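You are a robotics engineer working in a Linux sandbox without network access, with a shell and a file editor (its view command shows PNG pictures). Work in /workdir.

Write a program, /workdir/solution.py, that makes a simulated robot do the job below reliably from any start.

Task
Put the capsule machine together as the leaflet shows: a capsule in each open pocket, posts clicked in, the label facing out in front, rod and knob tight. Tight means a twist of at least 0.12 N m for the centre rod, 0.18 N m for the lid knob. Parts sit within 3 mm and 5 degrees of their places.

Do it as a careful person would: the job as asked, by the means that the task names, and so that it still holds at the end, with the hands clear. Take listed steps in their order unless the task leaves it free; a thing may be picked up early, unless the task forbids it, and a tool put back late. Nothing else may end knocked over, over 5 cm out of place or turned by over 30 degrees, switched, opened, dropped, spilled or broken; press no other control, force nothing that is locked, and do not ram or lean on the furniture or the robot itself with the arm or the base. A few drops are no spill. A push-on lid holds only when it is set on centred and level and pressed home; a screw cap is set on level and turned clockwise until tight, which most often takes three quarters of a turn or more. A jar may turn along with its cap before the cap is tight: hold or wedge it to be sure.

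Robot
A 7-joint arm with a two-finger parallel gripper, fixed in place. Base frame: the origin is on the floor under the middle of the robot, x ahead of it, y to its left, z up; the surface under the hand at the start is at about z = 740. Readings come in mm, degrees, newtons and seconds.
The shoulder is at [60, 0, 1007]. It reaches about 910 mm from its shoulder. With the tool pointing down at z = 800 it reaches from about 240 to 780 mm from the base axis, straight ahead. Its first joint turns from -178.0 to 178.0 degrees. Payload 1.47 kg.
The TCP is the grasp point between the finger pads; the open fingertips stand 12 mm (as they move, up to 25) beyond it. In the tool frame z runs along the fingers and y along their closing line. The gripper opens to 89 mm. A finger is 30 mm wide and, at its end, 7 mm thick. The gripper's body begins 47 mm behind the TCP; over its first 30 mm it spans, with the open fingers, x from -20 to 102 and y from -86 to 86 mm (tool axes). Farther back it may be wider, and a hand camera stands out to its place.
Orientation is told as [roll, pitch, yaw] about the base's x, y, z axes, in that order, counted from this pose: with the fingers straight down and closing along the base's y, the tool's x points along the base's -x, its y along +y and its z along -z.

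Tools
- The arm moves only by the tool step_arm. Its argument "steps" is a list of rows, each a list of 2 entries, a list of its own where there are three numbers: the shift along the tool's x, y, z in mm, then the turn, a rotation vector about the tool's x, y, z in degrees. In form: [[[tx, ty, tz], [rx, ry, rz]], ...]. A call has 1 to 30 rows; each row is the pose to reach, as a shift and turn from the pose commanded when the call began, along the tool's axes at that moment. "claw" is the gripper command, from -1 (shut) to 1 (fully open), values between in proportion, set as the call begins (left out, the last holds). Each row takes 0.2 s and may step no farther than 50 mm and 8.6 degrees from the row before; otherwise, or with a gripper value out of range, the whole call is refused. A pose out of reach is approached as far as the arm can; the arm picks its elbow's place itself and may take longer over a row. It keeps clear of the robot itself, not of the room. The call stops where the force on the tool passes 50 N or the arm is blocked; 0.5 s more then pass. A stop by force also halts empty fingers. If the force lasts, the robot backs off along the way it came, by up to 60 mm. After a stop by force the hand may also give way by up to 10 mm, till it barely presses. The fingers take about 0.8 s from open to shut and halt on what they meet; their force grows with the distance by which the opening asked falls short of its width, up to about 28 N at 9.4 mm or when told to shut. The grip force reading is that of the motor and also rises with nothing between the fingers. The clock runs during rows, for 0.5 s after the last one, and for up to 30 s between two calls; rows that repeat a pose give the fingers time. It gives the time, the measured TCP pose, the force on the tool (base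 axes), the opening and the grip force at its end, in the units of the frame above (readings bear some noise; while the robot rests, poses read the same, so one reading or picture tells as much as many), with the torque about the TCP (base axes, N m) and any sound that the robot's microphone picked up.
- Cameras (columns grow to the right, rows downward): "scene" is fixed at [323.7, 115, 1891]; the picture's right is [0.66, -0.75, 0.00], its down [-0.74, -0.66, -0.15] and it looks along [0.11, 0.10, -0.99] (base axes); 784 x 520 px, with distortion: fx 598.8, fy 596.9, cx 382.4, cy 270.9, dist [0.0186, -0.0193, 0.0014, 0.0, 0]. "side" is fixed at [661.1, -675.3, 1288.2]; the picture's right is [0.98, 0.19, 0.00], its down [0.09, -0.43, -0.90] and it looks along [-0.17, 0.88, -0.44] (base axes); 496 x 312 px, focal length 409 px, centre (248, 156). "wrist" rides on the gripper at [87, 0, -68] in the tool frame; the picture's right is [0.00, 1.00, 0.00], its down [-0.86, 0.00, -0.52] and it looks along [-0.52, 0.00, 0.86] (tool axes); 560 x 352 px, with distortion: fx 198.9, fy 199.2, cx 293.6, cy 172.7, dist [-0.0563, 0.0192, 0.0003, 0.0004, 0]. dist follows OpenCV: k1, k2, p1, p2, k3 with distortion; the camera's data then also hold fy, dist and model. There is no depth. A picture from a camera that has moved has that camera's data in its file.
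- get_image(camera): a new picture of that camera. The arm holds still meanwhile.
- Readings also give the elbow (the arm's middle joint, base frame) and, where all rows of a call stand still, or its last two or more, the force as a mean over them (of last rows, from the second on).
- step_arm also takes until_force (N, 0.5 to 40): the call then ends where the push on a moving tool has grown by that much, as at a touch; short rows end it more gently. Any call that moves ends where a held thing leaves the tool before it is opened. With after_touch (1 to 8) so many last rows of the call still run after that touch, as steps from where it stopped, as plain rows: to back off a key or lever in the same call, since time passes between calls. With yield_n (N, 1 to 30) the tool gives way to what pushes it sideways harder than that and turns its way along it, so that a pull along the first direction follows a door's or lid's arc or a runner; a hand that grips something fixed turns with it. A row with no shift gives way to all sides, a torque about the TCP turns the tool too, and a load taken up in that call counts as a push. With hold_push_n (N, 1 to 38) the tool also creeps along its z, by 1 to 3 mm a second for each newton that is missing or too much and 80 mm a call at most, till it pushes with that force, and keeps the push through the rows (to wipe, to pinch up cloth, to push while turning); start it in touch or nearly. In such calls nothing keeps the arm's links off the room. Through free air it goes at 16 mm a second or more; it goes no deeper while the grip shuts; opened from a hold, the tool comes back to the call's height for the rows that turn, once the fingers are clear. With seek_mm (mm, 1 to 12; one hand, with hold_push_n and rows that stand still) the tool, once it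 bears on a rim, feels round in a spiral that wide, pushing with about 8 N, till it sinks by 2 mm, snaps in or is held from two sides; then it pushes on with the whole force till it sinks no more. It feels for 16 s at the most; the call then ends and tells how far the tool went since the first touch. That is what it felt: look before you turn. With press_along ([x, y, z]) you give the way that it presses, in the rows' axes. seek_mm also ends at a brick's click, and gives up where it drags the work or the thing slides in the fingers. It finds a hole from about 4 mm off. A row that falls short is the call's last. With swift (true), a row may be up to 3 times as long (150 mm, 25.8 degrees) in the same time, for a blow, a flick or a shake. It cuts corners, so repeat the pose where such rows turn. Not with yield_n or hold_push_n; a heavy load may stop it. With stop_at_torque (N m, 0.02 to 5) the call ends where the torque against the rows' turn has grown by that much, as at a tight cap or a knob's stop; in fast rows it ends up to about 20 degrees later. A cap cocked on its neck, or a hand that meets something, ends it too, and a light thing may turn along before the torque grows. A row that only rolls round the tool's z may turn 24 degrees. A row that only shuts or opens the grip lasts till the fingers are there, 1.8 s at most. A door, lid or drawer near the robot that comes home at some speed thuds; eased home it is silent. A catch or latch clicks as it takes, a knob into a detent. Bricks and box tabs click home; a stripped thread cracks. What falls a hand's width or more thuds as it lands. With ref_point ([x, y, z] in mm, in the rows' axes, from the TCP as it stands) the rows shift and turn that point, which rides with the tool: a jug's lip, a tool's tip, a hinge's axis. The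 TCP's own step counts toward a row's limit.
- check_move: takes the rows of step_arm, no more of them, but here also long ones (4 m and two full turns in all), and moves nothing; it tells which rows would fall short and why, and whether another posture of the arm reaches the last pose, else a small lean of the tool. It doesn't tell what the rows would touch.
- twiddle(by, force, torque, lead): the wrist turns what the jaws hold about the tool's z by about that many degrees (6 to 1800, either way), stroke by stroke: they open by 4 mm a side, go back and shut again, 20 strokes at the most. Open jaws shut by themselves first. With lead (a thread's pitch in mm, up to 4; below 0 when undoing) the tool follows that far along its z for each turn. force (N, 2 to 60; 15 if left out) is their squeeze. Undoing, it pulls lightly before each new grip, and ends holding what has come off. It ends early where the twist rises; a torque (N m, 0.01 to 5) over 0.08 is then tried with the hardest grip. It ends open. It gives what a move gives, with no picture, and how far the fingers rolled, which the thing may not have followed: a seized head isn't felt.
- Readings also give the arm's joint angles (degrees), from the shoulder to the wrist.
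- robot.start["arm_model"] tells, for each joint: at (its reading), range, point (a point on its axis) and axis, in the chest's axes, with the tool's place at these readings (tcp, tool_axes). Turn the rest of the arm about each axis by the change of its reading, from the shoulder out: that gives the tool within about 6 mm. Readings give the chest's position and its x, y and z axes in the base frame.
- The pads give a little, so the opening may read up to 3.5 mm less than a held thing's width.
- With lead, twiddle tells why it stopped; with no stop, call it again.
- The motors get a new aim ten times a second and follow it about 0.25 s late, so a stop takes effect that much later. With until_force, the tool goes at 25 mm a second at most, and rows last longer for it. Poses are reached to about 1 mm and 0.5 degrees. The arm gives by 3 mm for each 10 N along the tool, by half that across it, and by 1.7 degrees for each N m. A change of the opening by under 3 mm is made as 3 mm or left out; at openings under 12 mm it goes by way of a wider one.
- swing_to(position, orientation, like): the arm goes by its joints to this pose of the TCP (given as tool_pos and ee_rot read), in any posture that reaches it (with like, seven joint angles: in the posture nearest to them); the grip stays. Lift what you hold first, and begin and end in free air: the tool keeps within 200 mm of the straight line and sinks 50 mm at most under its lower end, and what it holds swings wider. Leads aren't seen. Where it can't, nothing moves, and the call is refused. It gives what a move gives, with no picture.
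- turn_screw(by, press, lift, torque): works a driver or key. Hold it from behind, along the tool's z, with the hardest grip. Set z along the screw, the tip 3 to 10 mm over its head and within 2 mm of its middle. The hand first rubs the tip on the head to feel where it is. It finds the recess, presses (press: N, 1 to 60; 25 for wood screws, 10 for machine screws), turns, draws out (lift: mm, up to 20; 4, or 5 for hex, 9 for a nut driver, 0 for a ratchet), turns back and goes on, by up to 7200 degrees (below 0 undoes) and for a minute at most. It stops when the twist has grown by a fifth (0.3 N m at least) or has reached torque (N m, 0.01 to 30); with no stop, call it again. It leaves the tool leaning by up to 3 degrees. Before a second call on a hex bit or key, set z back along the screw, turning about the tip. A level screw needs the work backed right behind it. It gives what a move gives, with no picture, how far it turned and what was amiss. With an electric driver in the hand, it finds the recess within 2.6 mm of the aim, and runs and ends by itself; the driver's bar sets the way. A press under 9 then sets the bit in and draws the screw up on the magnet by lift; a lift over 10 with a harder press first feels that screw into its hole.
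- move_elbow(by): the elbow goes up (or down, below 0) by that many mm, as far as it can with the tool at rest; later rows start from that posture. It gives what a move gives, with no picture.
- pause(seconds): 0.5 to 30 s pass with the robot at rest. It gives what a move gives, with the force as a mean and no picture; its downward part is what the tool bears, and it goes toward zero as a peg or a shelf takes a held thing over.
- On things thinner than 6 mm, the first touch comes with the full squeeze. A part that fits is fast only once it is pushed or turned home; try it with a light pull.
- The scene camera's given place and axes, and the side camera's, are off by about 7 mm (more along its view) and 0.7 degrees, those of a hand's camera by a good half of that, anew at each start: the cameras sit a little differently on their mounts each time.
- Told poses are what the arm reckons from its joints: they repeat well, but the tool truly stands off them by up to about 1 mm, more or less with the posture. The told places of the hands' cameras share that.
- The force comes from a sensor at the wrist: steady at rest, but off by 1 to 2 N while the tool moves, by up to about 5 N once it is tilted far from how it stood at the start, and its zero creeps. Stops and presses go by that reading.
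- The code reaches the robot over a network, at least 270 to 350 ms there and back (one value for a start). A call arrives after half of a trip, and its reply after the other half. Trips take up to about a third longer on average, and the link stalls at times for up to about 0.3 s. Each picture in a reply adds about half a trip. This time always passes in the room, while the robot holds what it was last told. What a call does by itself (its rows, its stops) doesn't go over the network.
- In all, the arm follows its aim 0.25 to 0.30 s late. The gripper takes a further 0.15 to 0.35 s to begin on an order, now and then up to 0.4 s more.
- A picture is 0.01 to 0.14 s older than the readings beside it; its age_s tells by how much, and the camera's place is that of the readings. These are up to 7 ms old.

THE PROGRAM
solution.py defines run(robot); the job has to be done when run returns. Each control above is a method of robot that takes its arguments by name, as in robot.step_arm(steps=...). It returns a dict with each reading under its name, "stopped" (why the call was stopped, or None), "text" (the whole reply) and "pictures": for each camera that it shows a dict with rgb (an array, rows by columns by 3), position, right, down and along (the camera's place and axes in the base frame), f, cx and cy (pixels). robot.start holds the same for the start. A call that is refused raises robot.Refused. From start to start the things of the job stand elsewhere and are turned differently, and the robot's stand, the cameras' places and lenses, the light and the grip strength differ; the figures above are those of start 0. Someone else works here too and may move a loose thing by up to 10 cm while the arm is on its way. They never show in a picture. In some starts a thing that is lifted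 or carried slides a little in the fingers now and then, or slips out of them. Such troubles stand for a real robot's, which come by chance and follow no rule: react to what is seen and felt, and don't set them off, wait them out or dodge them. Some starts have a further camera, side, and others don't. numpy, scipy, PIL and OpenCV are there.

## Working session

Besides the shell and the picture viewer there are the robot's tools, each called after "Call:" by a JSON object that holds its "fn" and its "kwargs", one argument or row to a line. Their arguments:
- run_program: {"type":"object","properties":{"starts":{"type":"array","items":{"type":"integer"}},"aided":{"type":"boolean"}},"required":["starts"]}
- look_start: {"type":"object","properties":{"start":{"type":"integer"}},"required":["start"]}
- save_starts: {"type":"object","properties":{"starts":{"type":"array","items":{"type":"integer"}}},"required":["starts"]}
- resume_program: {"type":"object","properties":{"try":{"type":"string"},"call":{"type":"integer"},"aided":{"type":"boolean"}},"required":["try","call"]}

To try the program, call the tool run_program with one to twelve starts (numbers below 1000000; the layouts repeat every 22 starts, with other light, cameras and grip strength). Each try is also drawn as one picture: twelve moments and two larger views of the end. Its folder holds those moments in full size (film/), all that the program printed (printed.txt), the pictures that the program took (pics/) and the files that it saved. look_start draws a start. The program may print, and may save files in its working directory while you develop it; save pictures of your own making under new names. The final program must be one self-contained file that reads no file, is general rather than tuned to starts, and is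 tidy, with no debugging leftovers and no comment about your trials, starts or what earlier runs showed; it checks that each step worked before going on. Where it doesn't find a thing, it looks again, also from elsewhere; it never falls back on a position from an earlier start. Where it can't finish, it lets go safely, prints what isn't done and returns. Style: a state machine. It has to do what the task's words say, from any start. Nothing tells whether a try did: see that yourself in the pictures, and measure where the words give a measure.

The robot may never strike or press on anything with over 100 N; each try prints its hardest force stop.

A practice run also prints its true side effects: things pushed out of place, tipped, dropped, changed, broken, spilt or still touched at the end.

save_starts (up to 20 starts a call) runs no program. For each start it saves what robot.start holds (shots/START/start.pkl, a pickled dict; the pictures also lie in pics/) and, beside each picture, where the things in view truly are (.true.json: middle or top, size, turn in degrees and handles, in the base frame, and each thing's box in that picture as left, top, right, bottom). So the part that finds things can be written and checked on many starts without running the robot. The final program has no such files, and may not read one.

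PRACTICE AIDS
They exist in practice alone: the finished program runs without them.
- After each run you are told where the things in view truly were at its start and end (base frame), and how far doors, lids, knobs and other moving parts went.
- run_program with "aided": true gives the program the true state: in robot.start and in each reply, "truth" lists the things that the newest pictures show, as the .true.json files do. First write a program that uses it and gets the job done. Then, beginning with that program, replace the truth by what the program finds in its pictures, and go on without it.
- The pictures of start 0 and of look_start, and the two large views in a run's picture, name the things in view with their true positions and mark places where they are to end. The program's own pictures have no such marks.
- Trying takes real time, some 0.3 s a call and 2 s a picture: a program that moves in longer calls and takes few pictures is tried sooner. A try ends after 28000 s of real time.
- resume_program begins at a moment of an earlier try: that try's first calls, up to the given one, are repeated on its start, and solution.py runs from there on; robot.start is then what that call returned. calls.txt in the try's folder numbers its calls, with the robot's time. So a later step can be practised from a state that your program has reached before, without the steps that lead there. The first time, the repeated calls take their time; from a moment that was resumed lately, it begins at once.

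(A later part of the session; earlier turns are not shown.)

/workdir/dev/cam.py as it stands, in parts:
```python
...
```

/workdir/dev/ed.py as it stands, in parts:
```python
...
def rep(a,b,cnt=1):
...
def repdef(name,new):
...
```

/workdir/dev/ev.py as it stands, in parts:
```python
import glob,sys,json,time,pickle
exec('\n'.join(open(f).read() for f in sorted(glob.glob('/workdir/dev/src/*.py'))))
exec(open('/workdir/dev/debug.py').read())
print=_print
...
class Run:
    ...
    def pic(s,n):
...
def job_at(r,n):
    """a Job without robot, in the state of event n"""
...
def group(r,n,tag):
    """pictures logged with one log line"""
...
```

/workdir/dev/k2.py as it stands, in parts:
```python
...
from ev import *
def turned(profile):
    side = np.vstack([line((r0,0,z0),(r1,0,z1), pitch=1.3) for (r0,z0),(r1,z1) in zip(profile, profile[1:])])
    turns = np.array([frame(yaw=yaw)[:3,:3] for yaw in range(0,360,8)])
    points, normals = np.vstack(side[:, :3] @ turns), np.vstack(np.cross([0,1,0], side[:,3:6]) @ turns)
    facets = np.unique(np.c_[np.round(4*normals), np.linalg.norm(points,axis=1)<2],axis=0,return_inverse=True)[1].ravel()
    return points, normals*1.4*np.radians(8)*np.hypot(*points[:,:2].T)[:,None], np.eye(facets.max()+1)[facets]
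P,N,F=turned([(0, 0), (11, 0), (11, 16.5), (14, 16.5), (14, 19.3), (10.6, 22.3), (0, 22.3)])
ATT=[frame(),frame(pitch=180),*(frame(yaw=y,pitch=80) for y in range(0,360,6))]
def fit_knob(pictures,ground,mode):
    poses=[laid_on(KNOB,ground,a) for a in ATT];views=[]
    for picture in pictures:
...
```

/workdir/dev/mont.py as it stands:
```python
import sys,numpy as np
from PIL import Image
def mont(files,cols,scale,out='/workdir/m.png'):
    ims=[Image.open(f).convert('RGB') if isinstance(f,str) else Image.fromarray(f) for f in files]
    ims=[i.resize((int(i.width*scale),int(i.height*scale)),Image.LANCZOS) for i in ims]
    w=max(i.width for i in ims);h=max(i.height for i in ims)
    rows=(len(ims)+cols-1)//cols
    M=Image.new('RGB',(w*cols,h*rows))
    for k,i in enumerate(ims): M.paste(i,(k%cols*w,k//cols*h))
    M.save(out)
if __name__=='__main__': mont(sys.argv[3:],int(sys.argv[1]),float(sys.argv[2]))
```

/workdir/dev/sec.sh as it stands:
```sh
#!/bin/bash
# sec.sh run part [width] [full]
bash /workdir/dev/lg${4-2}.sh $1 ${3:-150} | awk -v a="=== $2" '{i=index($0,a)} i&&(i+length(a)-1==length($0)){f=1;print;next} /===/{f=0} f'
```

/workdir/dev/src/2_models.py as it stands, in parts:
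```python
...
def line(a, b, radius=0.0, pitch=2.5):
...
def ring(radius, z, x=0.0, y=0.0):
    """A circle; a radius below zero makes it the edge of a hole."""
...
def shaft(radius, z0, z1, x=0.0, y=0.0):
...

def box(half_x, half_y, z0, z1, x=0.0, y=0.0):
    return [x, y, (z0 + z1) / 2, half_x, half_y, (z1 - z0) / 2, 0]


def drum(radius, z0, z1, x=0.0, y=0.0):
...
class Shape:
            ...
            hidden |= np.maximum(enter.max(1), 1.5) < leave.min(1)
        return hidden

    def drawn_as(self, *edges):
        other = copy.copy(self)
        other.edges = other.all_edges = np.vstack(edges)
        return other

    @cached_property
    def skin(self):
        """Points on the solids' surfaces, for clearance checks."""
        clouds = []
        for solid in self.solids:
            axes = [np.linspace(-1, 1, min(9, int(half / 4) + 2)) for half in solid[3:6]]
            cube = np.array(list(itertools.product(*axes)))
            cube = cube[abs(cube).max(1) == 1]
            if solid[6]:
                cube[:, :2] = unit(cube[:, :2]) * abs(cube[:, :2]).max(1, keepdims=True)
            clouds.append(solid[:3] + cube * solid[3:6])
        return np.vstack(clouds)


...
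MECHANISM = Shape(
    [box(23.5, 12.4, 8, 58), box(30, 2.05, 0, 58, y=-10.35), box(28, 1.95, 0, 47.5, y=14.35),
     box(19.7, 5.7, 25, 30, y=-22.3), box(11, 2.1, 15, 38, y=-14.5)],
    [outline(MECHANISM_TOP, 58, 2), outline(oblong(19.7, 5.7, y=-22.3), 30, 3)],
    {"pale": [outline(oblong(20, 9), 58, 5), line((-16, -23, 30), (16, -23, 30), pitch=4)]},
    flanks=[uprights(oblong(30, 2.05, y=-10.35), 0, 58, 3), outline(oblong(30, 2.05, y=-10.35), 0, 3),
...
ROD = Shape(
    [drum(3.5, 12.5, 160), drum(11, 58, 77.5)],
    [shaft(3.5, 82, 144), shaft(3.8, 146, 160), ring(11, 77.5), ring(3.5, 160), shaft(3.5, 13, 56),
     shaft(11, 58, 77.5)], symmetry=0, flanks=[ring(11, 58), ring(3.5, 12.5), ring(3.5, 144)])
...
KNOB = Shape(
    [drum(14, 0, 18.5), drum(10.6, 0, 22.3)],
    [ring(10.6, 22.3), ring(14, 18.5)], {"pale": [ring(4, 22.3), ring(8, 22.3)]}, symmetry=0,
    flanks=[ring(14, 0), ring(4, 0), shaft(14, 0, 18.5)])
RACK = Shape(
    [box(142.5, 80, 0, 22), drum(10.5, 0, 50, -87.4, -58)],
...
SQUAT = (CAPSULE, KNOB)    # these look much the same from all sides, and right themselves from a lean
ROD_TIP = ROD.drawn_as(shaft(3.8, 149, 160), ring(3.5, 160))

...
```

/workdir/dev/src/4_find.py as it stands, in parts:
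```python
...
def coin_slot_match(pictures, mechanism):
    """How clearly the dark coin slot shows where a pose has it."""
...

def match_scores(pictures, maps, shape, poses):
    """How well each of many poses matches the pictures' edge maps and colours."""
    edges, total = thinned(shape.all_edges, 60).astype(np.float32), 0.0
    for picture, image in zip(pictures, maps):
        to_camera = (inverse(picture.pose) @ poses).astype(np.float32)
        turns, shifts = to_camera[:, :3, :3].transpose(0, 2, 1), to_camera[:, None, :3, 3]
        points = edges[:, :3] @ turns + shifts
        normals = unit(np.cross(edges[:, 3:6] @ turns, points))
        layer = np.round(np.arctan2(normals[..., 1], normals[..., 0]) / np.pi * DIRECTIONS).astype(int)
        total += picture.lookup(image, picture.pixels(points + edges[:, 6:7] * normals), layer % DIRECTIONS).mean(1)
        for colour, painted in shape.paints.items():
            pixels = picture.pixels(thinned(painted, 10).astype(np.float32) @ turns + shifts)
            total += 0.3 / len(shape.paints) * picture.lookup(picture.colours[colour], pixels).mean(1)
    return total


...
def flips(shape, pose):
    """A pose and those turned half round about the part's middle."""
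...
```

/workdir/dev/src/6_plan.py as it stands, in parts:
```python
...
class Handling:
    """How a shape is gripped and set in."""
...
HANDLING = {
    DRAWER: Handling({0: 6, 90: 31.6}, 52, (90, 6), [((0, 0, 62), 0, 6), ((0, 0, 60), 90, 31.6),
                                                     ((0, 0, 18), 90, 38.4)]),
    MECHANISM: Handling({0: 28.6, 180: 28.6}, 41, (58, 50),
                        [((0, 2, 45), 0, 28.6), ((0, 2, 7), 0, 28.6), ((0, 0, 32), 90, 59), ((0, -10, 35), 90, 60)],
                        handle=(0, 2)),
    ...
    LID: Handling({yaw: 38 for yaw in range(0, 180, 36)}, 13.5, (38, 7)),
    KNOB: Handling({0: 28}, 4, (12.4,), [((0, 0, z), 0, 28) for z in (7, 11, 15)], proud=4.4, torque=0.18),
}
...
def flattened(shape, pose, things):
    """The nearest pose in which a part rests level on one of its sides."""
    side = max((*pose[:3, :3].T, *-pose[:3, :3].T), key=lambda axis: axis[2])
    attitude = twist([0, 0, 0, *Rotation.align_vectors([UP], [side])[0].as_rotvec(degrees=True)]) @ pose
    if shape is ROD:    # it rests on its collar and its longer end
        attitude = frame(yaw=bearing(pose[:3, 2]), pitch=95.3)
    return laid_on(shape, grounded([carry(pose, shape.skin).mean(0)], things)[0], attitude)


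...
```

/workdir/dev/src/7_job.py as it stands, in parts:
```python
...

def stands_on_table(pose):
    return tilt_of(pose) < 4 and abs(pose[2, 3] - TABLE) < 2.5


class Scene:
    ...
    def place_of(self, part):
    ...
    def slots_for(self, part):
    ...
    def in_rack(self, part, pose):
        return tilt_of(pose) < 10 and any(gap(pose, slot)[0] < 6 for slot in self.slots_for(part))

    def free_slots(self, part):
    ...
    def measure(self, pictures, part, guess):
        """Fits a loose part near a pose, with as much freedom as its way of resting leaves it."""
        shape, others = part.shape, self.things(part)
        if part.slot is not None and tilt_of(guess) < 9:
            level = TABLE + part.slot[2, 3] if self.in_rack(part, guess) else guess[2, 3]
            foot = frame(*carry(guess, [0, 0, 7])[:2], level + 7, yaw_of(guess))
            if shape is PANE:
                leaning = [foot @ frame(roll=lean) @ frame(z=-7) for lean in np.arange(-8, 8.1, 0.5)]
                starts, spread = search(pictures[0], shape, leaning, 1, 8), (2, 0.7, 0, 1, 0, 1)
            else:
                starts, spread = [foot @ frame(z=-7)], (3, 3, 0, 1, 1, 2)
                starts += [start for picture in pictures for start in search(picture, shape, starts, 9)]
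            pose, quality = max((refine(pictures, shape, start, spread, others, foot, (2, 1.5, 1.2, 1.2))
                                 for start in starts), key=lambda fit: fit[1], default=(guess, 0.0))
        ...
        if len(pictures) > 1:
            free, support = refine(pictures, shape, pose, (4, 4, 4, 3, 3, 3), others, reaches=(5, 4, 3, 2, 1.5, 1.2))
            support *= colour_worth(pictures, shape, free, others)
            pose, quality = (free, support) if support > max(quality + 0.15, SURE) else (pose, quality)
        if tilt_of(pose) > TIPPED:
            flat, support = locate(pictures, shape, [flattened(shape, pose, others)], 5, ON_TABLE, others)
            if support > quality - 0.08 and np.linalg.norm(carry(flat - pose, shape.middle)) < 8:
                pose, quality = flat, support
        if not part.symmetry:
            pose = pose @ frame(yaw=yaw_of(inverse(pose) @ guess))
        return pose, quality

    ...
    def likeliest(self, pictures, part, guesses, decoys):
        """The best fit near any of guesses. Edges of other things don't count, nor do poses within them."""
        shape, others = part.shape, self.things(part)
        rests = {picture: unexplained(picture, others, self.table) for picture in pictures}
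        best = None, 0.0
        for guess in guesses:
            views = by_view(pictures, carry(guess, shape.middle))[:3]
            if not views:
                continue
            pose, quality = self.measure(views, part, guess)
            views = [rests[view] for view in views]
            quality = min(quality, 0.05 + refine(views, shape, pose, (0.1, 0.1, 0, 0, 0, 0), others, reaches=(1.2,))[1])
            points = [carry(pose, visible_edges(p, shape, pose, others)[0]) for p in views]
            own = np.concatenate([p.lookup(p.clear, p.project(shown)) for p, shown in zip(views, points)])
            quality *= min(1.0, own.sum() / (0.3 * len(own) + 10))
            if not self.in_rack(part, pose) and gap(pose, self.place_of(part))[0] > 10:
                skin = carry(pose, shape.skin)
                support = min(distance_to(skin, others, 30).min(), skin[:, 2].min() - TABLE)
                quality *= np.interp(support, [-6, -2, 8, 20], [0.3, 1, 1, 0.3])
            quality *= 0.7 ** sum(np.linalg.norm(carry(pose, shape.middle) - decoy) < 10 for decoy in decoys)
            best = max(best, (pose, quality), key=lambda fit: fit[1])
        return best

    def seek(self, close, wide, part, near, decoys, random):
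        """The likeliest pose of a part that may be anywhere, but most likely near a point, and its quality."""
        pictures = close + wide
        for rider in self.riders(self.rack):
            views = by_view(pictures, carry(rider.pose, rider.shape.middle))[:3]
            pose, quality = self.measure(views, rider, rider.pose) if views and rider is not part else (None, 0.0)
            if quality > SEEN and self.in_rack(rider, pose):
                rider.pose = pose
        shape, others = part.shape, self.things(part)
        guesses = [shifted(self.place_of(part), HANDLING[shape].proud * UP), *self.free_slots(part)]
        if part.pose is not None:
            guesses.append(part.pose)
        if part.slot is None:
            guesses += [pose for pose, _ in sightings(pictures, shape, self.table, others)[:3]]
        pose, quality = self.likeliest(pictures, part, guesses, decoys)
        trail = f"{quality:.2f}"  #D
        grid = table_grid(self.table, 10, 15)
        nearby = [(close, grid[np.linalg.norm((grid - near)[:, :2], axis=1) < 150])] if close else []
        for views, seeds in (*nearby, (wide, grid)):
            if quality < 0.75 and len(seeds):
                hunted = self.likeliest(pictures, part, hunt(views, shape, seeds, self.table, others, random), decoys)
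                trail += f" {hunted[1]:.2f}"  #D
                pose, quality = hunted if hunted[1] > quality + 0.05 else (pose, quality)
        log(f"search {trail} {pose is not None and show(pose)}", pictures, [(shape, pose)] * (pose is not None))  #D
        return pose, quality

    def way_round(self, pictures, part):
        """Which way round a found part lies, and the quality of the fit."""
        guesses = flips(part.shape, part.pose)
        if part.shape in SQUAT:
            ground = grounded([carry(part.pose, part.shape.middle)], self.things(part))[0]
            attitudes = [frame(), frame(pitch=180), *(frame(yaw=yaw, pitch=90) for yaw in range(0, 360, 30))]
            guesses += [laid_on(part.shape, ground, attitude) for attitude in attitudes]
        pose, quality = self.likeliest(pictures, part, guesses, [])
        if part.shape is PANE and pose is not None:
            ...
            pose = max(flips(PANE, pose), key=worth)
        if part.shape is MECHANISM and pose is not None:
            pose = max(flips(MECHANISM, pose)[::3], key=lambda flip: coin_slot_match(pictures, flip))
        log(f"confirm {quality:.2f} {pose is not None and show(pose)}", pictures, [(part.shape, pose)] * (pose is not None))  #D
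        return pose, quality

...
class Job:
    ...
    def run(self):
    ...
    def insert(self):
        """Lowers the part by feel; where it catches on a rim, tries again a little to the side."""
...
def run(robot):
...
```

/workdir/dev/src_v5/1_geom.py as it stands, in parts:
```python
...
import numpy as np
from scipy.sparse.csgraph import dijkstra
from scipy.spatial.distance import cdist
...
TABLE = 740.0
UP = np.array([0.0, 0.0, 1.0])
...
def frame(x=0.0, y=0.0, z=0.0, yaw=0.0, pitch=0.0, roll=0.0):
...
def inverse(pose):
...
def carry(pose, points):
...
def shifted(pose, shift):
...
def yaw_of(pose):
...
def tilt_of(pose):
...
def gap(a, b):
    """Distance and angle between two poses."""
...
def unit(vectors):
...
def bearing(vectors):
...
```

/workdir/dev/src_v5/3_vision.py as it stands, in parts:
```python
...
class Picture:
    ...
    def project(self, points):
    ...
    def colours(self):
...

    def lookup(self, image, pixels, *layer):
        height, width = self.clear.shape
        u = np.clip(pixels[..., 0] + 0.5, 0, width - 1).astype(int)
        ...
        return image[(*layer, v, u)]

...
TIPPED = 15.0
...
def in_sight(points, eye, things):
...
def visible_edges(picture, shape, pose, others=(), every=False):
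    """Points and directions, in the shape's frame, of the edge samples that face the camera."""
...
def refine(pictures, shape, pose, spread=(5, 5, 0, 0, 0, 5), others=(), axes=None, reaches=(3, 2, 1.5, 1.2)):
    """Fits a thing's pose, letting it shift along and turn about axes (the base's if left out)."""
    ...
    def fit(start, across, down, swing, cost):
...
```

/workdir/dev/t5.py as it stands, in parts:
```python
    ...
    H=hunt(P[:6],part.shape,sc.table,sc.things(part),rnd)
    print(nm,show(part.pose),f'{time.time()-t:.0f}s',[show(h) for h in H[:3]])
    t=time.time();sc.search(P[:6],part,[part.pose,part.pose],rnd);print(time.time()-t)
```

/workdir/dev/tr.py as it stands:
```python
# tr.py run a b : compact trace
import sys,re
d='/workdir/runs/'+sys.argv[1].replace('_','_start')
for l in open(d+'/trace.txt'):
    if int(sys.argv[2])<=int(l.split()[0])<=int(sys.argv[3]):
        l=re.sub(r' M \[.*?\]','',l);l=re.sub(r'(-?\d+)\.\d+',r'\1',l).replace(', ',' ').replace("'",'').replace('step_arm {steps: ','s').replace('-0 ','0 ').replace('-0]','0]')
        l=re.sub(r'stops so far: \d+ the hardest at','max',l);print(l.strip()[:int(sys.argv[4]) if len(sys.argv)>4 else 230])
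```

```bash
cd /workdir && cp -r dev/src dev/src_v6 && cat dev/ed.py && cat > /tmp/e1.py <<'E'
import sys;sys.path.insert(0,'/workdir/dev')
from ed import *
rep('''def box(half_x, half_y, z0''','''def turned(profile):
    """Points on a turned surface, their normals scaled by area, and which of them face the same way."""
    side = np.vstack([line((a[0], 0, a[1]), (b[0], 0, b[1]), pitch=1.3) for a, b in zip(profile, profile[1:])])
    turns = np.array([frame(yaw=yaw)[:3, :3] for yaw in range(0, 360, 8)])
    points, normals = np.vstack(side[:, :3] @ turns), np.vstack(np.cross([0, 1, 0], side[:, 3:6]) @ turns)
    facets = np.unique(np.round(4 * normals) + 0.0, axis=0, return_inverse=True)[1].ravel()
    return points, 0.2 * normals * np.hypot(*points[:, :2].T)[:, None], np.eye(facets.max() + 1)[facets]


def box(half_x, half_y, z0''')
rep('''    [drum(14, 0, 18.5), drum(10.6, 0, 22.3)],''','''    [drum(11, 0, 22.3), drum(14, 16, 18.5)],''')
rep('''    flanks=[ring(14, 0), ring(4, 0), shaft(14, 0, 18.5)])
''','''    flanks=[ring(11, 0), shaft(11, 0, 16)])
KNOB_SURFACE = turned([(0, 0), (11, 0), (11, 16.5), (14, 16.5), (14, 19.3), (10.6, 22.3), (0, 22.3)])
''')
rep('''ROD_TIP = ROD''','''LYING_PITCH = {ROD: 95.3, KNOB: 80.0}    # these rest on a collar and on one end
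# A dark mark that tells which way up a part is: points on it, points beside it, and the way it faces.
MARKS = {MECHANISM: (line((-13, -12.4, 50), (13, -12.4, 50)), line((-13, -12.4, 55), (13, -12.4, 55)), (0, -1, 0)),
         KNOB: (ring(1, 0), ring(6, 0), (0, 0, -1))}
ROD_TIP = ROD''')
rep('''    def lookup(self, image, pixels, *layer):''','''    @cached_property
    def sheen(self):
        """Two maps in which bright metal shows: where it is pale, and where it is lighter than all round."""
        light = np.uint8(100 * np.minimum(self.rgb.max(2), 2))
        glints = (light / 100 - cv2.medianBlur(light, 15) / 100) * (1 - (self.colours["red"] | self.colours["wood"]))
        return np.array([0.45 * self.colours["pale"], glints]) * self.clear

    def lookup(self, image, pixels, *layer):''')
repdef('coin_slot_match','''def mark_match(pictures, shape, pose):
    """How clearly a part's dark mark shows where a pose has it; below zero where it is missing."""
    total, (*rows, normal) = 0.0, MARKS[shape]
    for picture in pictures:
        if unit(carry(inverse(pose), picture.pose[:3, 3])) @ normal > 0.4:
            mark, beside = (picture.lookup(picture.rgb.sum(2), picture.project(carry(pose, row[:, :3]))).mean()
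                            for row in rows)
            total += 0.88 - mark / (beside + 0.01)
    return total


def fit_knob(pictures, pose, others):
    """Slides the knob into its best fit. It is a mirror, so its outline hardly shows once it lies; the
    quality is the share of the sheen nearby that is explained if all that faces one way looks the same."""
    points, normals, facets = KNOB_SURFACE
    areas = [np.maximum(normals @ unit(carry(inverse(pose), eye)), 0)
             * in_sight(carry(pose, points), eye, [(KNOB, pose), *others]) for eye in (p.pose[:3, 3] for p in pictures)]
    for step in (8, 5, 3, 2, 1, 0.5):
        shifts, explained = step * np.array(list(itertools.product((0, -1, 1), (0, -1, 1), [0]))), 0
        for picture, area in zip(pictures, areas):
            seen = picture.lookup(picture.sheen, picture.project(carry(pose, points) + shifts[:, None]), ...)
            explained += ((seen * area @ facets) ** 2 / (area @ facets + 1)).sum((0, 2))
        pose = shifted(pose, shifts[explained.argmax()])
    disc = carry(pose, KNOB.middle) + [(x, y, 3) for x in range(-21, 22) for y in range(-21, 22) if np.hypot(x, y) < 22]
    return pose, explained.max() / sum(10 + (p.lookup(p.sheen, p.project(disc), ...) ** 2).sum()
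                                       * unit((p.pose - pose)[:3, 3])[2] for p in pictures)
''')
rep('''    KNOB: Handling({0: 28}, 4, (12.4,), [((0, 0, z), 0, 28) for z in (7, 11, 15)], proud''','''    KNOB: Handling({0: 28}, 4, (12.4,), [((0, 0, 17), 0, 28)], proud''')
rep('''    if shape is ROD:    # it rests on its collar and its longer end
        attitude = frame(yaw=bearing(pose[:3, 2]), pitch=95.3)
''','''    if shape in LYING_PITCH and abs(attitude[2, 2]) < 0.5:
        attitude = frame(yaw=bearing(pose[:3, 2]), pitch=LYING_PITCH[shape])
''')
rep('''        if part.shape is MECHANISM and pose is not None:
            pose = max(flips(MECHANISM, pose)[::3], key=lambda flip: coin_slot_match(pictures, flip))
''','''        if part.shape in MARKS and pose is not None:
            pose = max(flips(part.shape, pose)[::3], key=lambda flip: mark_match(pictures, part.shape, flip))
''')
rep('''        if not part.symmetry:
            pose = pose @ frame(yaw=yaw_of(inverse(pose) @ guess))
''','''        if shape is KNOB and tilt_of(guess) > TIPPED:
            pose, quality = max((fit_knob(pictures, flattened(shape, start, others), others) for start in starts),
                                key=lambda fit: fit[1])
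        if not part.symmetry:
            pose = pose @ frame(yaw=yaw_of(inverse(pose) @ guess))
''')
rep('''            views = [rests[view] for view in views]
            quality = min(quality, 0.05 + refine(views, shape, pose, (0.1, 0.1, 0, 0, 0, 0), others, reaches=(1.2,))[1])
            points = [carry(pose, visible_edges(p, shape, pose, others)[0]) for p in views]
            own = np.concatenate([p.lookup(p.clear, p.project(shown)) for p, shown in zip(views, points)])
            quality *= min(1.0, own.sum() / (0.3 * len(own) + 10))
''','''            if shape is KNOB:
                quality = fit_knob(views, pose, others)[1]
            else:
                quality = own_support([rests[view] for view in views], shape, pose, quality, others)
''')
rep('''def match_scores(pictures''','''def own_support(rests, shape, pose, quality, others):
    """What is left of a fit's quality in pictures from which the edges of other things are gone."""
    quality = min(quality, 0.05 + refine(rests, shape, pose, (0.1, 0.1, 0, 0, 0, 0), others, reaches=(1.2,))[1])
    own = np.concatenate([p.lookup(p.clear, p.project(carry(pose, visible_edges(p, shape, pose, others)[0])))
                          for p in rests])
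    return quality * min(1.0, own.sum() / (0.3 * len(own) + 10))


def match_scores(pictures''')
E
python3 /tmp/e1.py; cat > dev/t16.py <<'E'
# t16.py part run... : replay seek and way_round
import sys;sys.path.insert(0,'/workdir/dev')
from ev import *
import ev
ev.log=lambda *a:None
for s in sys.argv[2:]:
  r=Run(s.replace('_','_start'));pose=None
  for i,e in enumerate(r.ev):
    if sys.argv[1] not in e['part'] or e['tag'] not in('search','confirm') or (i+1<len(r.ev) and r.ev[i+1]['tag']==e['tag']): continue
    j=job_at(r,e['n']);p=j.part;pics=group(r,e['n'],e['tag']);t=time.time()
    if e['tag']=='search':
        k=i
        while r.ev[k-1]['tag']=='search': k-=1
        pics=[r.pic(x['n']) for x in r.ev[k:i+1]]
        near=np.mean([x.pose[:3,3]+200*x.pose[:3,2] for x in pics[:3]],0)
        pose,q=j.scene.seek(pics[:-3],pics[-3:],p,near,[],j.random);out=pose
    elif pose is not None:
        p.pose=pose;out,q=j.scene.way_round(pics,p)
    print(s,e['n'],e['tag'],f'{q:.2f}',out is not None and f'{carry(out,p.shape.middle).round()} {bearing(out[:3,2])%360:.0f} {tilt_of(out):.0f}',f'{time.time()-t:.0f}s',flush=True)
E
nproc; (for s in 032_115 032_125 030_41 032_121 032_124; do timeout 500 python3 dev/t16.py knob $s > /tmp/o_$s 2>&1 & done; wait; cat /tmp/o_03*; rm /tmp/o_03*)
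```

```text
import glob
def rep(a,b,cnt=1):
    hits=[f for f in glob.glob('/workdir/dev/src/*.py') if a in open(f).read()]
    assert len(hits)==1,(hits,a)
    s=open(hits[0]).read();assert s.count(a)==cnt,(s.count(a),a);open(hits[0],'w').write(s.replace(a,b))
def repdef(name,new):
    import re
    pat=re.compile(r'^( *)(def|class) '+name+r'\b.*\n(?:(?:\1 +.*)?\n)*',re.M)
    hits=[f for f in glob.glob('/workdir/dev/src/*.py') if pat.search(open(f).read())]
    assert len(hits)==1,(hits,name)
    s=open(hits[0]).read();assert len(pat.findall(s))==1,name;m=pat.search(s)
    open(hits[0],'w').write(s[:m.start()]+(new.strip('\n')+('\n\n' if m.group(1) else '\n\n\n') if new else '')+s[m.end():])
2
030_41 771 search 0.72 [652. 283. 751.] 0 0 119s
030_41 784 confirm 0.00 False 0s
030_41 790 search 0.65 [ 64. 456. 751.] 0 0 74s
030_41 805 confirm 0.00 False 0s
030_41 812 search 0.76 [653. 283. 751.] 0 0 3s
030_41 827 confirm 0.74 [653. 284. 753.] 235 80 31s
030_41 834 search 0.66 [652. 285. 751.] 0 0 76s
030_41 851 confirm 0.70 [655. 281. 753.] 55 100 26s
030_41 858 search 0.68 [652. 284. 751.] 0 0 69s
030_41 871 confirm 0.81 [651. 292. 753.] 305 80 19s
030_41 877 search 1.02 [667. 684. 943.] 206 180 46s
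030_41 892 confirm 0.00 False 0s
032_115 974 search 0.80 [ 404. -277.  753.] 17 80 61s
032_115 993 confirm 0.69 [ 405. -277.  753.] 17 80 50s
032_115 1025 search 0.77 [ 405. -278.  753.] 15 80 45s
032_115 1047 confirm 0.66 [ 404. -277.  753.] 20 80 31s
032_115 1054 search 0.74 [ 403. -279.  751.] 0 0 71s
032_115 1075 confirm 0.00 False 0s
032_115 1082 search 0.65 [ 924. -423.  753.] 260 80 74s
032_115 1106 confirm 0.50 [ 932. -432.  753.] 170 80 30s
032_115 1113 search 0.71 [ 404. -280.  751.] 0 0 60s
032_115 1136 confirm 0.51 [ 385. -259.  753.] 320 80 7s
032_115 1143 search 0.68 [ 404. -279.  751.] 0 0 48s
032_115 1158 confirm 0.00 False 0s
032_121 1114 search 0.80 [588.  36. 751.] 0 0 3s
032_121 1122 confirm 0.83 [587.  37. 751.] 355 0 48s
032_121 1160 search 0.86 [549. 322. 975.] 279 0 5s
032_121 1166 confirm 0.85 [549. 322. 975.] 297 1 48s
032_124 1223 search 0.81 [ 416. -318.  956.] 261 2 62s
032_124 1230 confirm 0.81 [ 416. -318.  956.] 71 1 47s
032_125 1334 search 0.71 [587.  32. 751.] 0 0 110s
032_125 1354 confirm 0.00 False 0s
032_125 1360 search 0.72 [588.  35. 751.] 0 0 64s
032_125 1380 confirm 0.00 False 0s
032_125 1386 search 0.80 [588.  35. 753.] 86 80 26s
032_125 1409 confirm 0.77 [588.  35. 753.] 81 80 36s
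032_125 1426 search 0.70 [588.  31. 751.] 0 0 71s
032_125 1436 confirm 0.73 [588.  33. 753.] 90 80 25s
032_125 1459 search 0.80 [589.  31. 753.] 93 80 31s
032_125 1470 confirm 0.80 [589.  31. 753.] 90 80 31s
```

```bash
cd /workdir && head -22 dev/src/1_geom.py && cat > /tmp/e1.py <<'E'
import sys;sys.path.insert(0,'/workdir/dev')
from ed import *
rep('''    disc = carry(pose, KNOB.middle) + [(x, y, 3) for x in range(-21, 22) for y in range(-21, 22) if np.hypot(x, y) < 22]
    return pose, explained.max() / sum(10 + (p.lookup(p.sheen, p.project(disc), ...) ** 2).sum()
                                       * unit((p.pose - pose)[:3, 3])[2] for p in pictures)
''','''    middle = carry(pose, KNOB.middle)
    disc = np.array([cell for cell in itertools.product(range(-22, 23), repeat=2) if np.hypot(*cell) < 22])
    nearby = [p.lookup(p.sheen, p.project(middle + disc @ null_space([middle - p.pose[:3, 3]]).T), ...)
              for p in pictures]
    return pose, explained.max() / (np.square(nearby).sum() + 30)
''')
rep('''            mark, beside = (picture.lookup(picture.rgb.sum(2), picture.project(carry(pose, row[:, :3]))).mean()
                            for row in rows)
''','''            lights = (picture.lookup(picture.rgb.sum(2), picture.project(carry(pose, row[:, :3]))) for row in rows)
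            mark, beside = (np.percentile(light, 15) for light in lights)
''')
rep('KNOB: (ring(1, 0), ring(6, 0)','KNOB: (np.vstack([ring(1, 0), ring(2.5, 0)]), ring(7, 0)')
rep('from scipy.sparse','from scipy.linalg import null_space\nfrom scipy.sparse')
# rod stuck high in its boss
rep('''        return tilt_of(pose) < 10 and any(gap(pose, slot)[0] < 6 for slot in self.slots_for(part))
''','''        """Whether a part stands in a slot; the rod may stand high in its deep one."""
        return tilt_of(pose) < 10 and any(gap(pose, shifted(slot, rise * UP))[0] < 6
                                          for slot in self.slots_for(part) for rise in slot_rises(part.shape))
''')
rep('''def stands_on_table(pose):''','''def slot_rises(shape):
    return range(0, 33 if shape is ROD else 1, 4)


def stands_on_table(pose):''')
rep('''            level = TABLE + part.slot[2, 3] if self.in_rack(part, guess) else guess[2, 3]
''','''            level = TABLE + part.slot[2, 3] if self.in_rack(part, guess) and shape is not ROD else guess[2, 3]
''')
rep('''        guesses = [shifted(self.place_of(part), HANDLING[shape].proud * UP), *self.free_slots(part)]
''','''        guesses = [shifted(self.place_of(part), HANDLING[shape].proud * UP),
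                   *(shifted(slot, rise * UP) for slot in self.free_slots(part) for rise in slot_rises(shape))]
''')
E
python3 /tmp/e1.py; (timeout 550 python3 dev/t16.py rod 032_125 032_113 > /tmp/o1 2>&1 & timeout 550 python3 dev/t15.py mech 032_114 032_118 032_120 >/tmp/o2 2>&1; wait; cat /tmp/o1 /tmp/o2)
```

```text
"""Assembles the capsule machine as its leaflet shows.

Parts are found by fitting outline models to pictures of the hand camera, which is first
calibrated on the machine body. A state machine then takes each part through
find, grasp, carry, insert and check. Units are mm, degrees and newtons; poses are 4 x 4 matrices.
"""
import copy
import itertools
import warnings
from functools import cached_property, lru_cache

import cv2
import numpy as np
from scipy.sparse.csgraph import dijkstra
from scipy.spatial.distance import cdist
from scipy.spatial.transform import Rotation

TABLE = 740.0
UP = np.array([0.0, 0.0, 1.0])


# ---------------------------------------------------------------- poses
032_125 355 search 0.66 [303. 474. 835.] 159 3 23s
032_125 361 confirm 0.15 [303. 474. 832.] 354 177 1s
032_125 367 search 0.79 [303. 474. 835.] 158 3 4s
032_125 373 confirm 0.65 [302. 475. 835.] 0 0 1s
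032_125 379 search 0.56 [302. 476. 838.] 0 0 21s
032_125 385 confirm 0.55 [302. 476. 838.] 0 0 1s
032_125 391 search 0.54 [301. 474. 842.] 0 0 20s
032_125 397 confirm 0.52 [301. 474. 842.] 0 0 1s
032_125 414 search 0.76 [306. 472. 836.] 223 0 4s
032_125 420 confirm 0.66 [306. 472. 836.] 0 0 1s
032_113 322 search 0.70 [386. 444. 750.] 16 95 21s
032_113 334 confirm 0.73 [386. 444. 751.] 16 94 1s
032_113 354 search 0.80 [387. 444. 750.] 16 95 12s
032_113 360 confirm 0.81 [387. 444. 750.] 16 95 1s
032_113 397 search 0.77 [191. 471. 796.] 119 114 12s
032_113 403 confirm 0.72 [191. 471. 795.] 119 115 1s
032_113 416 search 0.72 [191. 471. 794.] 119 114 20s
032_113 428 confirm 0.69 [191. 471. 794.] 118 114 1s
032_113 441 search 0.77 [191. 472. 794.] 118 114 13s
032_113 453 confirm 0.66 [191. 472. 794.] 118 114 1s
032_113 459 search 0.75 [191. 472. 795.] 118 114 22s
032_113 471 confirm 0.68 [191. 472. 794.] 118 114 1s
032_113 477 search 0.74 [191. 472. 793.] 118 114 22s
032_113 491 confirm 0.68 [191. 472. 794.] 118 114 1s
032_113 497 search 0.74 [191. 472. 794.] 118 115 19s
032_113 509 confirm 0.64 [191. 472. 795.] 118 114 1s
032_113 515 search 0.74 [191. 472. 795.] 118 114 19s
032_113 533 confirm 0.68 [191. 472. 793.] 118 114 1s
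032_114 64 0.83 [452.5 -361.9 756.3 / -90.0 -0.0 -96.9] [ 481. -365.  762.] [0.76 0.14 0.64 0.83] ([481.0, -365.0, 762.0], -97.0, 90)
032_114 96 0.64 [440.1 -348.1 740.0 / 0.0 0.0 45.5] [ 444. -352.  769.] [0.67 0.44 0.4  0.6 ] ([445.0, -352.0, 769.0], -135.0, 180)
032_118 66 0.74 [598.1 109.5 758.6 / -88.7 0.6 -51.0] [621. 128. 765.] [0.7  0.37 0.58 0.81] ([620.0, 127.0, 765.0], -51.0, 86)
032_118 100 0.63 [527.7 123.4 798.0 / -180.0 0.0 -132.1] [532. 120. 769.] [0.64 0.36 0.36 0.58] ([531.0, 119.0, 769.0], -132.0, 180)
032_118 117 0.62 [527.4 123.4 798.0 / -180.0 0.0 -131.3] [532. 120. 769.] [0.61 0.33 0.42 0.58] ([531.0, 119.0, 769.0], -132.0, 180)
032_118 135 0.66 [527.9 123.6 798.0 / -180.0 0.0 -132.7] [532. 120. 769.] [0.66 0.11 0.39 0.23] ([531.0, 119.0, 769.0], -132.0, 180)
032_118 169 0.77 [700.5 96.0 756.3 / -90.0 0.0 141.5] [682.  73. 762.] [0.85 0.58 0.51 0.75] ([680.0, 71.0, 762.0], -39.0, 90)
032_118 203 0.65 [759.5 -174.1 740.0 / 0.0 0.0 -44.8] [ 755. -178.  769.] [0.65 0.49 0.32 0.6 ] ([752.0, -181.0, 769.0], 135.0, 180)
032_118 339 0.72 [57.0 641.9 740.0 / 0.0 0.0 -89.1] [ 51. 642. 769.] [0.72 0.35 0.33 0.59] ([51.0, 641.0, 769.0], 90.0, 180)
032_120 56 0.93 [308.3 -169.1 740.0 / 0.0 0.0 176.2] [ 309. -163.  769.] [0.93 0.47 0.29 0.52] ([309.0, -163.0, 769.0], 176.0, 0)
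032_120 89 0.81 [305.7 -197.8 756.3 / -90.0 0.0 175.9] [ 304. -227.  762.] [0.61 0.49 0.15 0.81] ([303.0, -227.0, 762.0], 176.0, 90)
032_120 122 0.68 [465.4 352.1 740.0 / 0.0 0.0 88.9] [471. 352. 769.] [0.68 0.37 0.44 0.48] ([471.0, 352.0, 769.0], -92.0, 180)
```

```bash
cd /workdir && cat > /tmp/e1.py <<'E'
import sys;sys.path.insert(0,'/workdir/dev')
from ed import *
rep('''            lights = (picture.lookup(picture.rgb.sum(2), picture.project(carry(pose, row[:, :3]))) for row in rows)
            mark, beside = (np.percentile(light, 15) for light in lights)
''','''            mark, beside = (picture.lookup(picture.rgb.sum(2), picture.project(carry(pose, row[:, :3]))).mean()
                            for row in rows)
''')
rep('''total, (*rows, normal) = 0.0''','''total, (*rows, normal, slant) = 0.0''')
rep('''@ normal > 0.4:''','''@ normal > np.cos(np.radians(slant)):''')
rep('''# A dark mark that tells which way up a part is: points on it, points beside it, and the way it faces.
MARKS = {MECHANISM: (line((-13, -12.4, 50), (13, -12.4, 50)), line((-13, -12.4, 55), (13, -12.4, 55)), (0, -1, 0)),
         KNOB: (np.vstack([ring(1, 0), ring(2.5, 0)]), ring(7, 0), (0, 0, -1))}
''','''# Dark marks that tell which way up a part is: points on and beside the mark, the way that it faces,
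# and up to which slant it shows.
MARKS = {MECHANISM: (*(line((-13, -12.4, z), (13, -12.4, z)) for z in (50, 55)), (0, -1, 0), 66),
         KNOB: (ring(1, 0), ring(6, 0), (0, 0, -1), 45)}
''')
E
python3 /tmp/e1.py; (timeout 550 python3 dev/t15.py mech 032_114 032_120 >/tmp/o1 2>&1 & timeout 550 python3 dev/t15.py mech 032_118 >/tmp/o2 2>&1; wait; cut -c1-70 /tmp/o1 /tmp/o2); bash dev/sec.sh 032_start113 "centre rod" 130 | grep -v "machine q\|placed q" | head -40
```

```text
032_114 64 0.83 [452.5 -361.9 756.3 / -90.0 -0.0 -96.9] [ 481. -365.  
032_114 96 0.64 [440.1 -348.1 740.0 / 0.0 0.0 45.5] [ 444. -352.  769.
032_120 56 0.93 [308.3 -169.1 740.0 / 0.0 0.0 176.2] [ 309. -163.  769
032_120 89 0.81 [305.7 -197.8 756.3 / -90.0 0.0 175.9] [ 304. -227.  7
032_120 122 0.68 [465.4 352.1 740.0 / 0.0 0.0 88.9] [471. 352. 769.] [
032_118 66 0.74 [598.1 109.5 758.6 / -88.7 0.6 -51.0] [621. 128. 765.]
032_118 100 0.63 [527.7 123.4 798.0 / -180.0 0.0 -132.1] [532. 120. 76
032_118 117 0.62 [527.4 123.4 798.0 / -180.0 0.0 -131.3] [532. 120. 76
032_118 135 0.66 [527.9 123.6 798.0 / -180.0 0.0 -132.7] [532. 120. 76
032_118 169 0.77 [700.5 96.0 756.3 / -90.0 0.0 141.5] [682.  73. 762.]
032_118 203 0.65 [759.5 -174.1 740.0 / 0.0 0.0 -44.8] [ 755. -178.  76
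032_118 339 0.72 [57.0 641.9 740.0 / 0.0 0.0 -89.1] [ 51. 642. 769.] [
300@640 === centre rod
300@640 plan grip [0 0 156.8 / 0 0 0] pinch [ . 11.] 
304@647 close q .86 change [-.7 -.1 0 / 0 0 0] at [206.7 441.6 748 / 0 0 -106.9]
308@655 FORCED transit
308@655 grip w 7.6 F [-.3, .1, 0] miss [-.5  .6  .1]
309@657 lifted F [-.2, .5, -1.5]
311@660 DROP up 156 side 95
312@662   ! step_arm heard: thud
centre rod: it slipped out of the fingers
328@689 search .20 .57 .68 [303 420.1 760.2 / -96.6 -7.7 -73.1]
334@720 confirm .67 [450.8 462.2 746.1 / -84.9 7.7 106.7]
334@720 plan grip [-17.2 0 103.7 / 0 -30 0] pinch [-9. 19.] 
338@729 close q .65 change [-1.7 -.7 -.4 / -.5 1.3 0] at [451.2 463 747.8 / -.7 86.2 -164.2]
338@729 plan grip [-17.2 0 103.7 / 0 -30 0] pinch [-9. 19.] 
centre rod: the fingers shut to 21.3 mm instead of 7 mm
360@773 search .62 .72 .73 [303.9 420.6 759.3 / -95.8 -7.5 -73.2]
360@773 confirm .72 [304 420.6 759.6 / 95.9 7.5 106.8]
360@773 plan grip [18.7 0 101 / 0 90 0] pinch [-9. 19.] 
364@802 close q .54 change [-9.1 -1 .9 / -.7 5.9 -.1] at [303.7 421.5 750.4 / 90 -89.9 105.3]
364@802 plan grip [18.7 0 101 / 0 90 0] pinch [-9. 19.] 
368@812 grip w 7.3 F [-.2, -.1, .5] miss [.3 .4 .4]
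369@814 lifted F [-.6, .1, -1]
373@826 inhand q .60 [.1 0 -.4 / 0 0 0] slid q .63 [-.1 -.1 -.7 / 0 0 0] w 7.3
centre rod: the machine is not where it was
377@839 inhand q .39 [0 .1 0 / 0 0 0] slid q .75 [-.1 0 -.7 / 0 0 0] w 7.3
380@846 sunk [0 .4 30.9 / -.2 -.1 0] F [.6, -3, -1.4]
383@850 sunk [.7 -.1 30.4 / .1 0 0] F [.5, -3, -2.1]
   ...(3) 386@857 sunk [-.9 -.4 -2.5 / 0 0 0] F [.7, -3.1, -2.6]
centre rod: it was put down for a new grip
403@889 search .37 .54 .61 [229.2 401.5 829.6 / 111.3 .3 -151]
403@889 confirm .63 [229.2 401.8 830.9 / 114.1 .4 -151.1]
403@889 slide 7 of 7 opening 0 to [298.7 409.5 830.9 / 114.1 .4 -151.1]
408@937 slid [19.7  .1] F [-.7, .1, -.3]
centre rod: it was slid into the open
422@963 search .23 .65 .52 [228.8 402.3 830.3 / 179.2 -65.6 119.6]
428@994 confirm .61 [228.6 402.2 830.2 / 179 -65.5 119.6]
428@994 slide 7 of 7 opening 0 to [298.2 409.8 830.2 / 179 -65.5 119.6]
433@1031 slid [17.8  .1] F [-.3, 0, .2]
centre rod: it was slid into the open
447@1058 search .24 .48 .69 [228.5 402.5 829.2 / 174.7 65.8 -67.4]
```

```bash
cd /workdir && cat > /tmp/t.py <<'E'
import sys;sys.path.insert(0,'/workdir/dev')
from ev import *
for s,n,P in [('114',96,frame(440.1,-348.1,740,45.5)),('120',122,frame(465.4,352.1,740,88.9)),('118',203,frame(759.5,-174.1,740,-44.8)),('118',339,frame(57,641.9,740,-89.1))]:
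    r=Run('032_start'+s);pics=group(r,n,'confirm')
    print(s,n,[[round(mark_match([p],MECHANISM,f),2) for p in pics] for f in flips(MECHANISM,P)[::3]],[round(-unit(carry(inverse(P),p.pose[:3,3]))[1],2) for p in pics])
E
python3 /tmp/t.py; bash dev/sec.sh 032_start116 "plain pane 2" 130 | grep -v "machine q\|placed q" | head -70
```

```text
114 96 [[0.0, 0.0, 0.0], [0.0, 0.0, 0.0]] [np.float64(-0.07), np.float64(0.17), np.float64(0.06)]
120 122 [[0.0, 0.0, 0.0], [0.0, 0.0, 0.0]] [np.float64(-0.15), np.float64(0.08), np.float64(0.16)]
118 203 [[0.0, 0.0, 0.0], [0.0, 0.0, np.float32(-0.27)]] [np.float64(-0.14), np.float64(0.02), np.float64(0.36)]
118 339 [[0.0, 0.0, 0.0], [0.0, 0.0, 0.0]] [np.float64(0.18), np.float64(-0.06), np.float64(-0.31)]
663@1685 === plain pane 2
663@1685 plan grip [0 0 99.5 / 0 0 0] pinch [ . 13.] 
669@1694 close q .76 change [-.4 1.7 .1 / .6 0 -.2] at [526.6 140.4 748 / -4.3 0 177.9]
673@1704 FORCED transit
673@1704 grip w 2.8 F [.3, 1.1, .6] miss [ .5  .5 -.3]
675@1707 lifted F [.4, .6, .2]
677@1712 DROP up 226 side 129
678@1714   ! step_arm heard: thud
plain pane 2: it slipped out of the fingers
694@1744 search .25 .91 [508.3 74.1 775.2 / 105.8 -4.5 14.4]
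694@1744 confirm .90 [534.2 -17.3 747.3 / -73.7 -3.8 14.6]
694@1744 slide 26 of 26 opening 88.8 to [552.8 -131 747.3 / -73.7 -3.8 -15.4]
699@1776 slid [11.3  .3] F [-1.1, .5, 1.5]
700@1780 slid [13.9  .5] F [.9, 2.3, 5.7]
701@1781 slid [.1 .4] F [.8, 1.6, 5.2]
plain pane 2: it lies flat and was slid along
717@1808 search .13 .92 [540.1 -76.2 743.1 / 89.5 .9 169.7]
723@1834 confirm .93 [540.5 -76.5 743.9 / 89.4 .2 169.6]
723@1834 slide 38 of 38 opening 88.8 to [226.7 -258.2 743.9 / 89.4 .2 169.6]
728@1857 slid [2.6 .4] F [2.2, .8, 5.5]
729@1861 slid [.9 .3] F [1.2, 1.5, 3.8]
730@1864 slid [1.4 .4] F [2, .3, 5.7]
plain pane 2: it lies flat and was slid along
749@1905 search .73 .74 .74 [225.4 -258.2 741.5 / 90 0 169.5]
749@1905 confirm .74 [243.3 -160.9 741.5 / 90 0 -10.4]
749@1905 plan grip [0 0 99.5 / 0 0 0] pinch [ . 13.] 
757@1951 raised play 30 F [-.1, 0, .7]
758@1953 grip w 3.7 F [.1, .6, 1.6] miss [-48.1  -.1  -.4]
759@1954 lifted F [-.1, .8, .4]
plain pane 2: the arm was stopped as it came down: 
plain pane 2: the arm was stopped as it came down: 
770@1987 inhand q -.00 [0 0 0 / 0 0 0] slid q -.03 [0 0 0 / 0 0 0] w 2.8
773@1992 sunk [-.6 .4 30.4 / .3 -.2 .1] F [.2, .6, -.1]
776@1998 sunk [1.2 0 16.7 / 0 -.1 .1] F [.1, .7, 1]
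   ...(25) 822@2077 sunk [-6.8 .5 16.5 / -.3 .2 .2] F [.2, .7, .7]
plain pane 2: it does not go in
plain pane 2: the arm was stopped as it came down: 
plain pane 2: the arm was stopped as it came down: the force on the tool changed by as much as was asked; the commanded pose now l
831@2106   ! step_arm heard: thud
851@2157 search .13 .96 [506.1 -42.6 743.8 / -90.3 .2 173.1]
863@2194 confirm .92 [494 -141.1 742.7 / 89.1 .5 173.1]
863@2194 slide 33 of 33 opening 88.8 to [229.7 -258.6 742.7 / 89.1 .5 173.1]
869@2224 slid [3.1 .4] F [2.4, 1, 5.2]
870@2228 slid [2.2 .2] F [.8, 2.1, 5.4]
871@2231 slid [1.8 .4] F [1.7, .3, 7.6]
plain pane 2: it lies flat and was slid along
890@2268 search .80 [229.5 -257.7 742.3 / 88.7 -1 173.6]
890@2268 confirm .80 [229.5 -257.7 742.3 / 88.8 -1 173.6]
890@2268 plan grip [0 0 99.5 / 0 0 0] pinch [ . 13.] 
898@2298 raised play 21 F [.2, .2, -.5]
899@2301 grip w 3.7 F [.5, .5, .1] miss [-48.4   .1  -.7]
900@2302 lifted F [.3, .1, -.8]
plain pane 2: the arm was stopped as it came down: 
plain pane 2: the arm was stopped as it came down: 
911@2335 inhand q -.00 [0 0 0 / 0 0 0] slid q -.03 [0 0 0 / 0 0 0] w 2.8
914@2340 sunk [-1.1 0 33.6 / .1 -.1 .1] F [0, .6, .7]
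917@2345 sunk [2.7 -.7 33.4 / -.3 .2 -.4] F [.1, .6, .2]
   ...(25) 986@2455 sunk [-6.6 .7 18.9 / -.1 -.2 .1] F [.4, .7, .4]
plain pane 2: it does not go in
plain pane 2: the arm was stopped as it came down: 
993@2473 SKIPPED plain pane 2
```

```bash
cd /workdir && python3 dev/tr.py 032_116 758 772 260; python3 dev/tr.py 032_116 823 831 260
```

```text
758 s(1 [[0 0 0] [0 0 0]]) claw: -1} -> t 1953 [183 -221 811] [45 0 -10] F [0 0 1] w 3 q [-54 10 -21 137 20 76 100] mean force: [0 0 1]
759 s(3 [[0 17 -17] [0 0 0]])} -> t 1954 [183 -221 836] [44 0 -10] F [0 0 0] w 3 q [-54 6 -22 137 18 80 102]
760 s(7 [[0 159 -159] [0 0 0]])} -> t 1957 [183 -221 1062] [45 0 -10] F [0 0 0] w 2 q [-53 -12 -22 117 15 114 117]
761 s(30 [[-418 155 148] [2 56 -142]])} -> t 1964 [633 -85 1067] [0 -8 144] F [0 1 0] w 2 q [-17 32 12 55 -3 100 29]
762 s(7 [[-36 -161 8] [-2 8 -35]])} -> t 1966 [698 67 1062] [0 0 179] F [0 0 0] w 2 q [0 43 17 39 -12 98 10]
763 s(8 [[89 -9 177] [0 0 0]]) until_force: 15} -> t 1973 [751 72 950] [0 0 -179] F [0 0 0] w 2 q [3 59 10 28 -8 91 8] out of reach approached as far as the arm can: row 6 (row 6: the arm is stretched; short by 25 mm and 0 degrees)
764 s(4 [[35 -4 65] [0 0 0]])} -> t 1974 [756 73 939] [0 0 -179] F [0 0 0] w 2 q [3 63 9 23 -8 92 7] out of reach approached as far as the arm can: row 1 (row 1: the arm is stretched; short by 7 mm and 0 degrees)
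765 s(1 [[-9 1 0] [0 0 0]])} -> t 1975 [746 72 939] [0 0 179] F [0 0 0] w 2 q [0 53 15 42 -12 85 10]
766 s(2 [[11 -1 29] [0 0 0]])} -> t 1977 [757 74 909] [0 0 179] F [0 0 0] w 2 q [0 58 14 39 -12 83 10]
767 s(2 [[29 -3 25] [0 0 0]]) until_force: 15} -> t 1978 [765 73 902] [0 0 179] F [0 0 0] w 2 q [3 66 13 25 -12 89 9] out of reach approached as far as the arm can: row 1 (row 1: the arm is stretched; short by 9 mm and 0 degrees)
768 s(25 [[-194 10 1] [0 0 1]])} -> t 1984 [570 64 901] [0 0 178] F [0 0 0] w 2 q [-3 12 11 112 -2 54 11]
769 s(2 [[0 0 25] [0 0 0]]) until_force: 15} -> t 1986 [570 65 877] [0 0 178] F [0 0 2] w 2 q [-3 14 11 114 -3 51 11]
771 s(2 [[0 0 3] [0 0 0]])} -> t 1988 [570 65 877] [0 0 178] F [-2 0 8] w 2 q [-3 14 11 114 -3 51 11]
772 s(16 [[0 0 34] [0 0 0]]) until_force: 4} -> t 1990 [570 65 877] [0 0 178] F [0 0 1] w 2 q [-3 14 11 114 -3 51 11] stopped in row 2: TOUCH
823 s(2 [[0 0 -49] [0 0 0]])} -> t 2078 [577 63 913] [0 0 178] F [0 0 0] w 2 q [-2 12 10 110 -2 56 10]
824 s(22 [[179 -15 0] [0 0 -1]])} -> t 2083 [757 73 913] [0 0 179] F [0 0 0] w 2 q [3 58 7 36 -6 84 8]
825 s(2 [[29 -3 29] [0 0 0]]) until_force: 15} -> t 2085 [763 74 905] [0 0 179] F [0 0 0] w 2 q [4 67 6 21 -6 91 7] out of reach approached as far as the arm can: row 1 (row 1: the arm is stretched; short by 11 mm and 0 degrees)
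826 s(3 [[-29 3 -84] [0 0 0]])} -> t 2087 [734 71 989] [0 0 179] F [0 0 0] w 2 q [4 51 5 36 -4 91 7]
827 s(30 [[-141 144 -1] [14 -36 122]])} -> t 2095 [591 -72 992] [22 -22 49] F [0 0 0] w 2 q [-12 22 -9 86 30 87 99]
828 s(14 [[67 49 -8] [-8 -15 60]])} -> t 2099 [512 -98 990] [45 0 -10] F [0 0 0] w 2 q [-15 8 -17 110 43 85 143]
829 s(7 [[0 -106 106] [0 0 0]]) until_force: 15} -> t 2103 [513 -100 932] [43 -1 -10] F [0 0 1] w 2 q [-15 11 -17 115 44 77 138] stopped in row 4: TOUCH
830 s(30 [[2 -81 85] [0 0 0]]) until_force: 4} -> t 2104 [513 -100 932] [43 -1 -10] F [0 0 0] w 2 q [-14 11 -17 115 44 77 138] stopped in row 2: TOUCH
831 s(1 [[0 0 0] [0 0 0]]) claw: -0} -> t 2105 [513 -99 932] [43 0 -10] F [0 0 0] w 14 q [-14 11 -17 115 44 77 138] mean force: [0 0 0] | heard: thud
```

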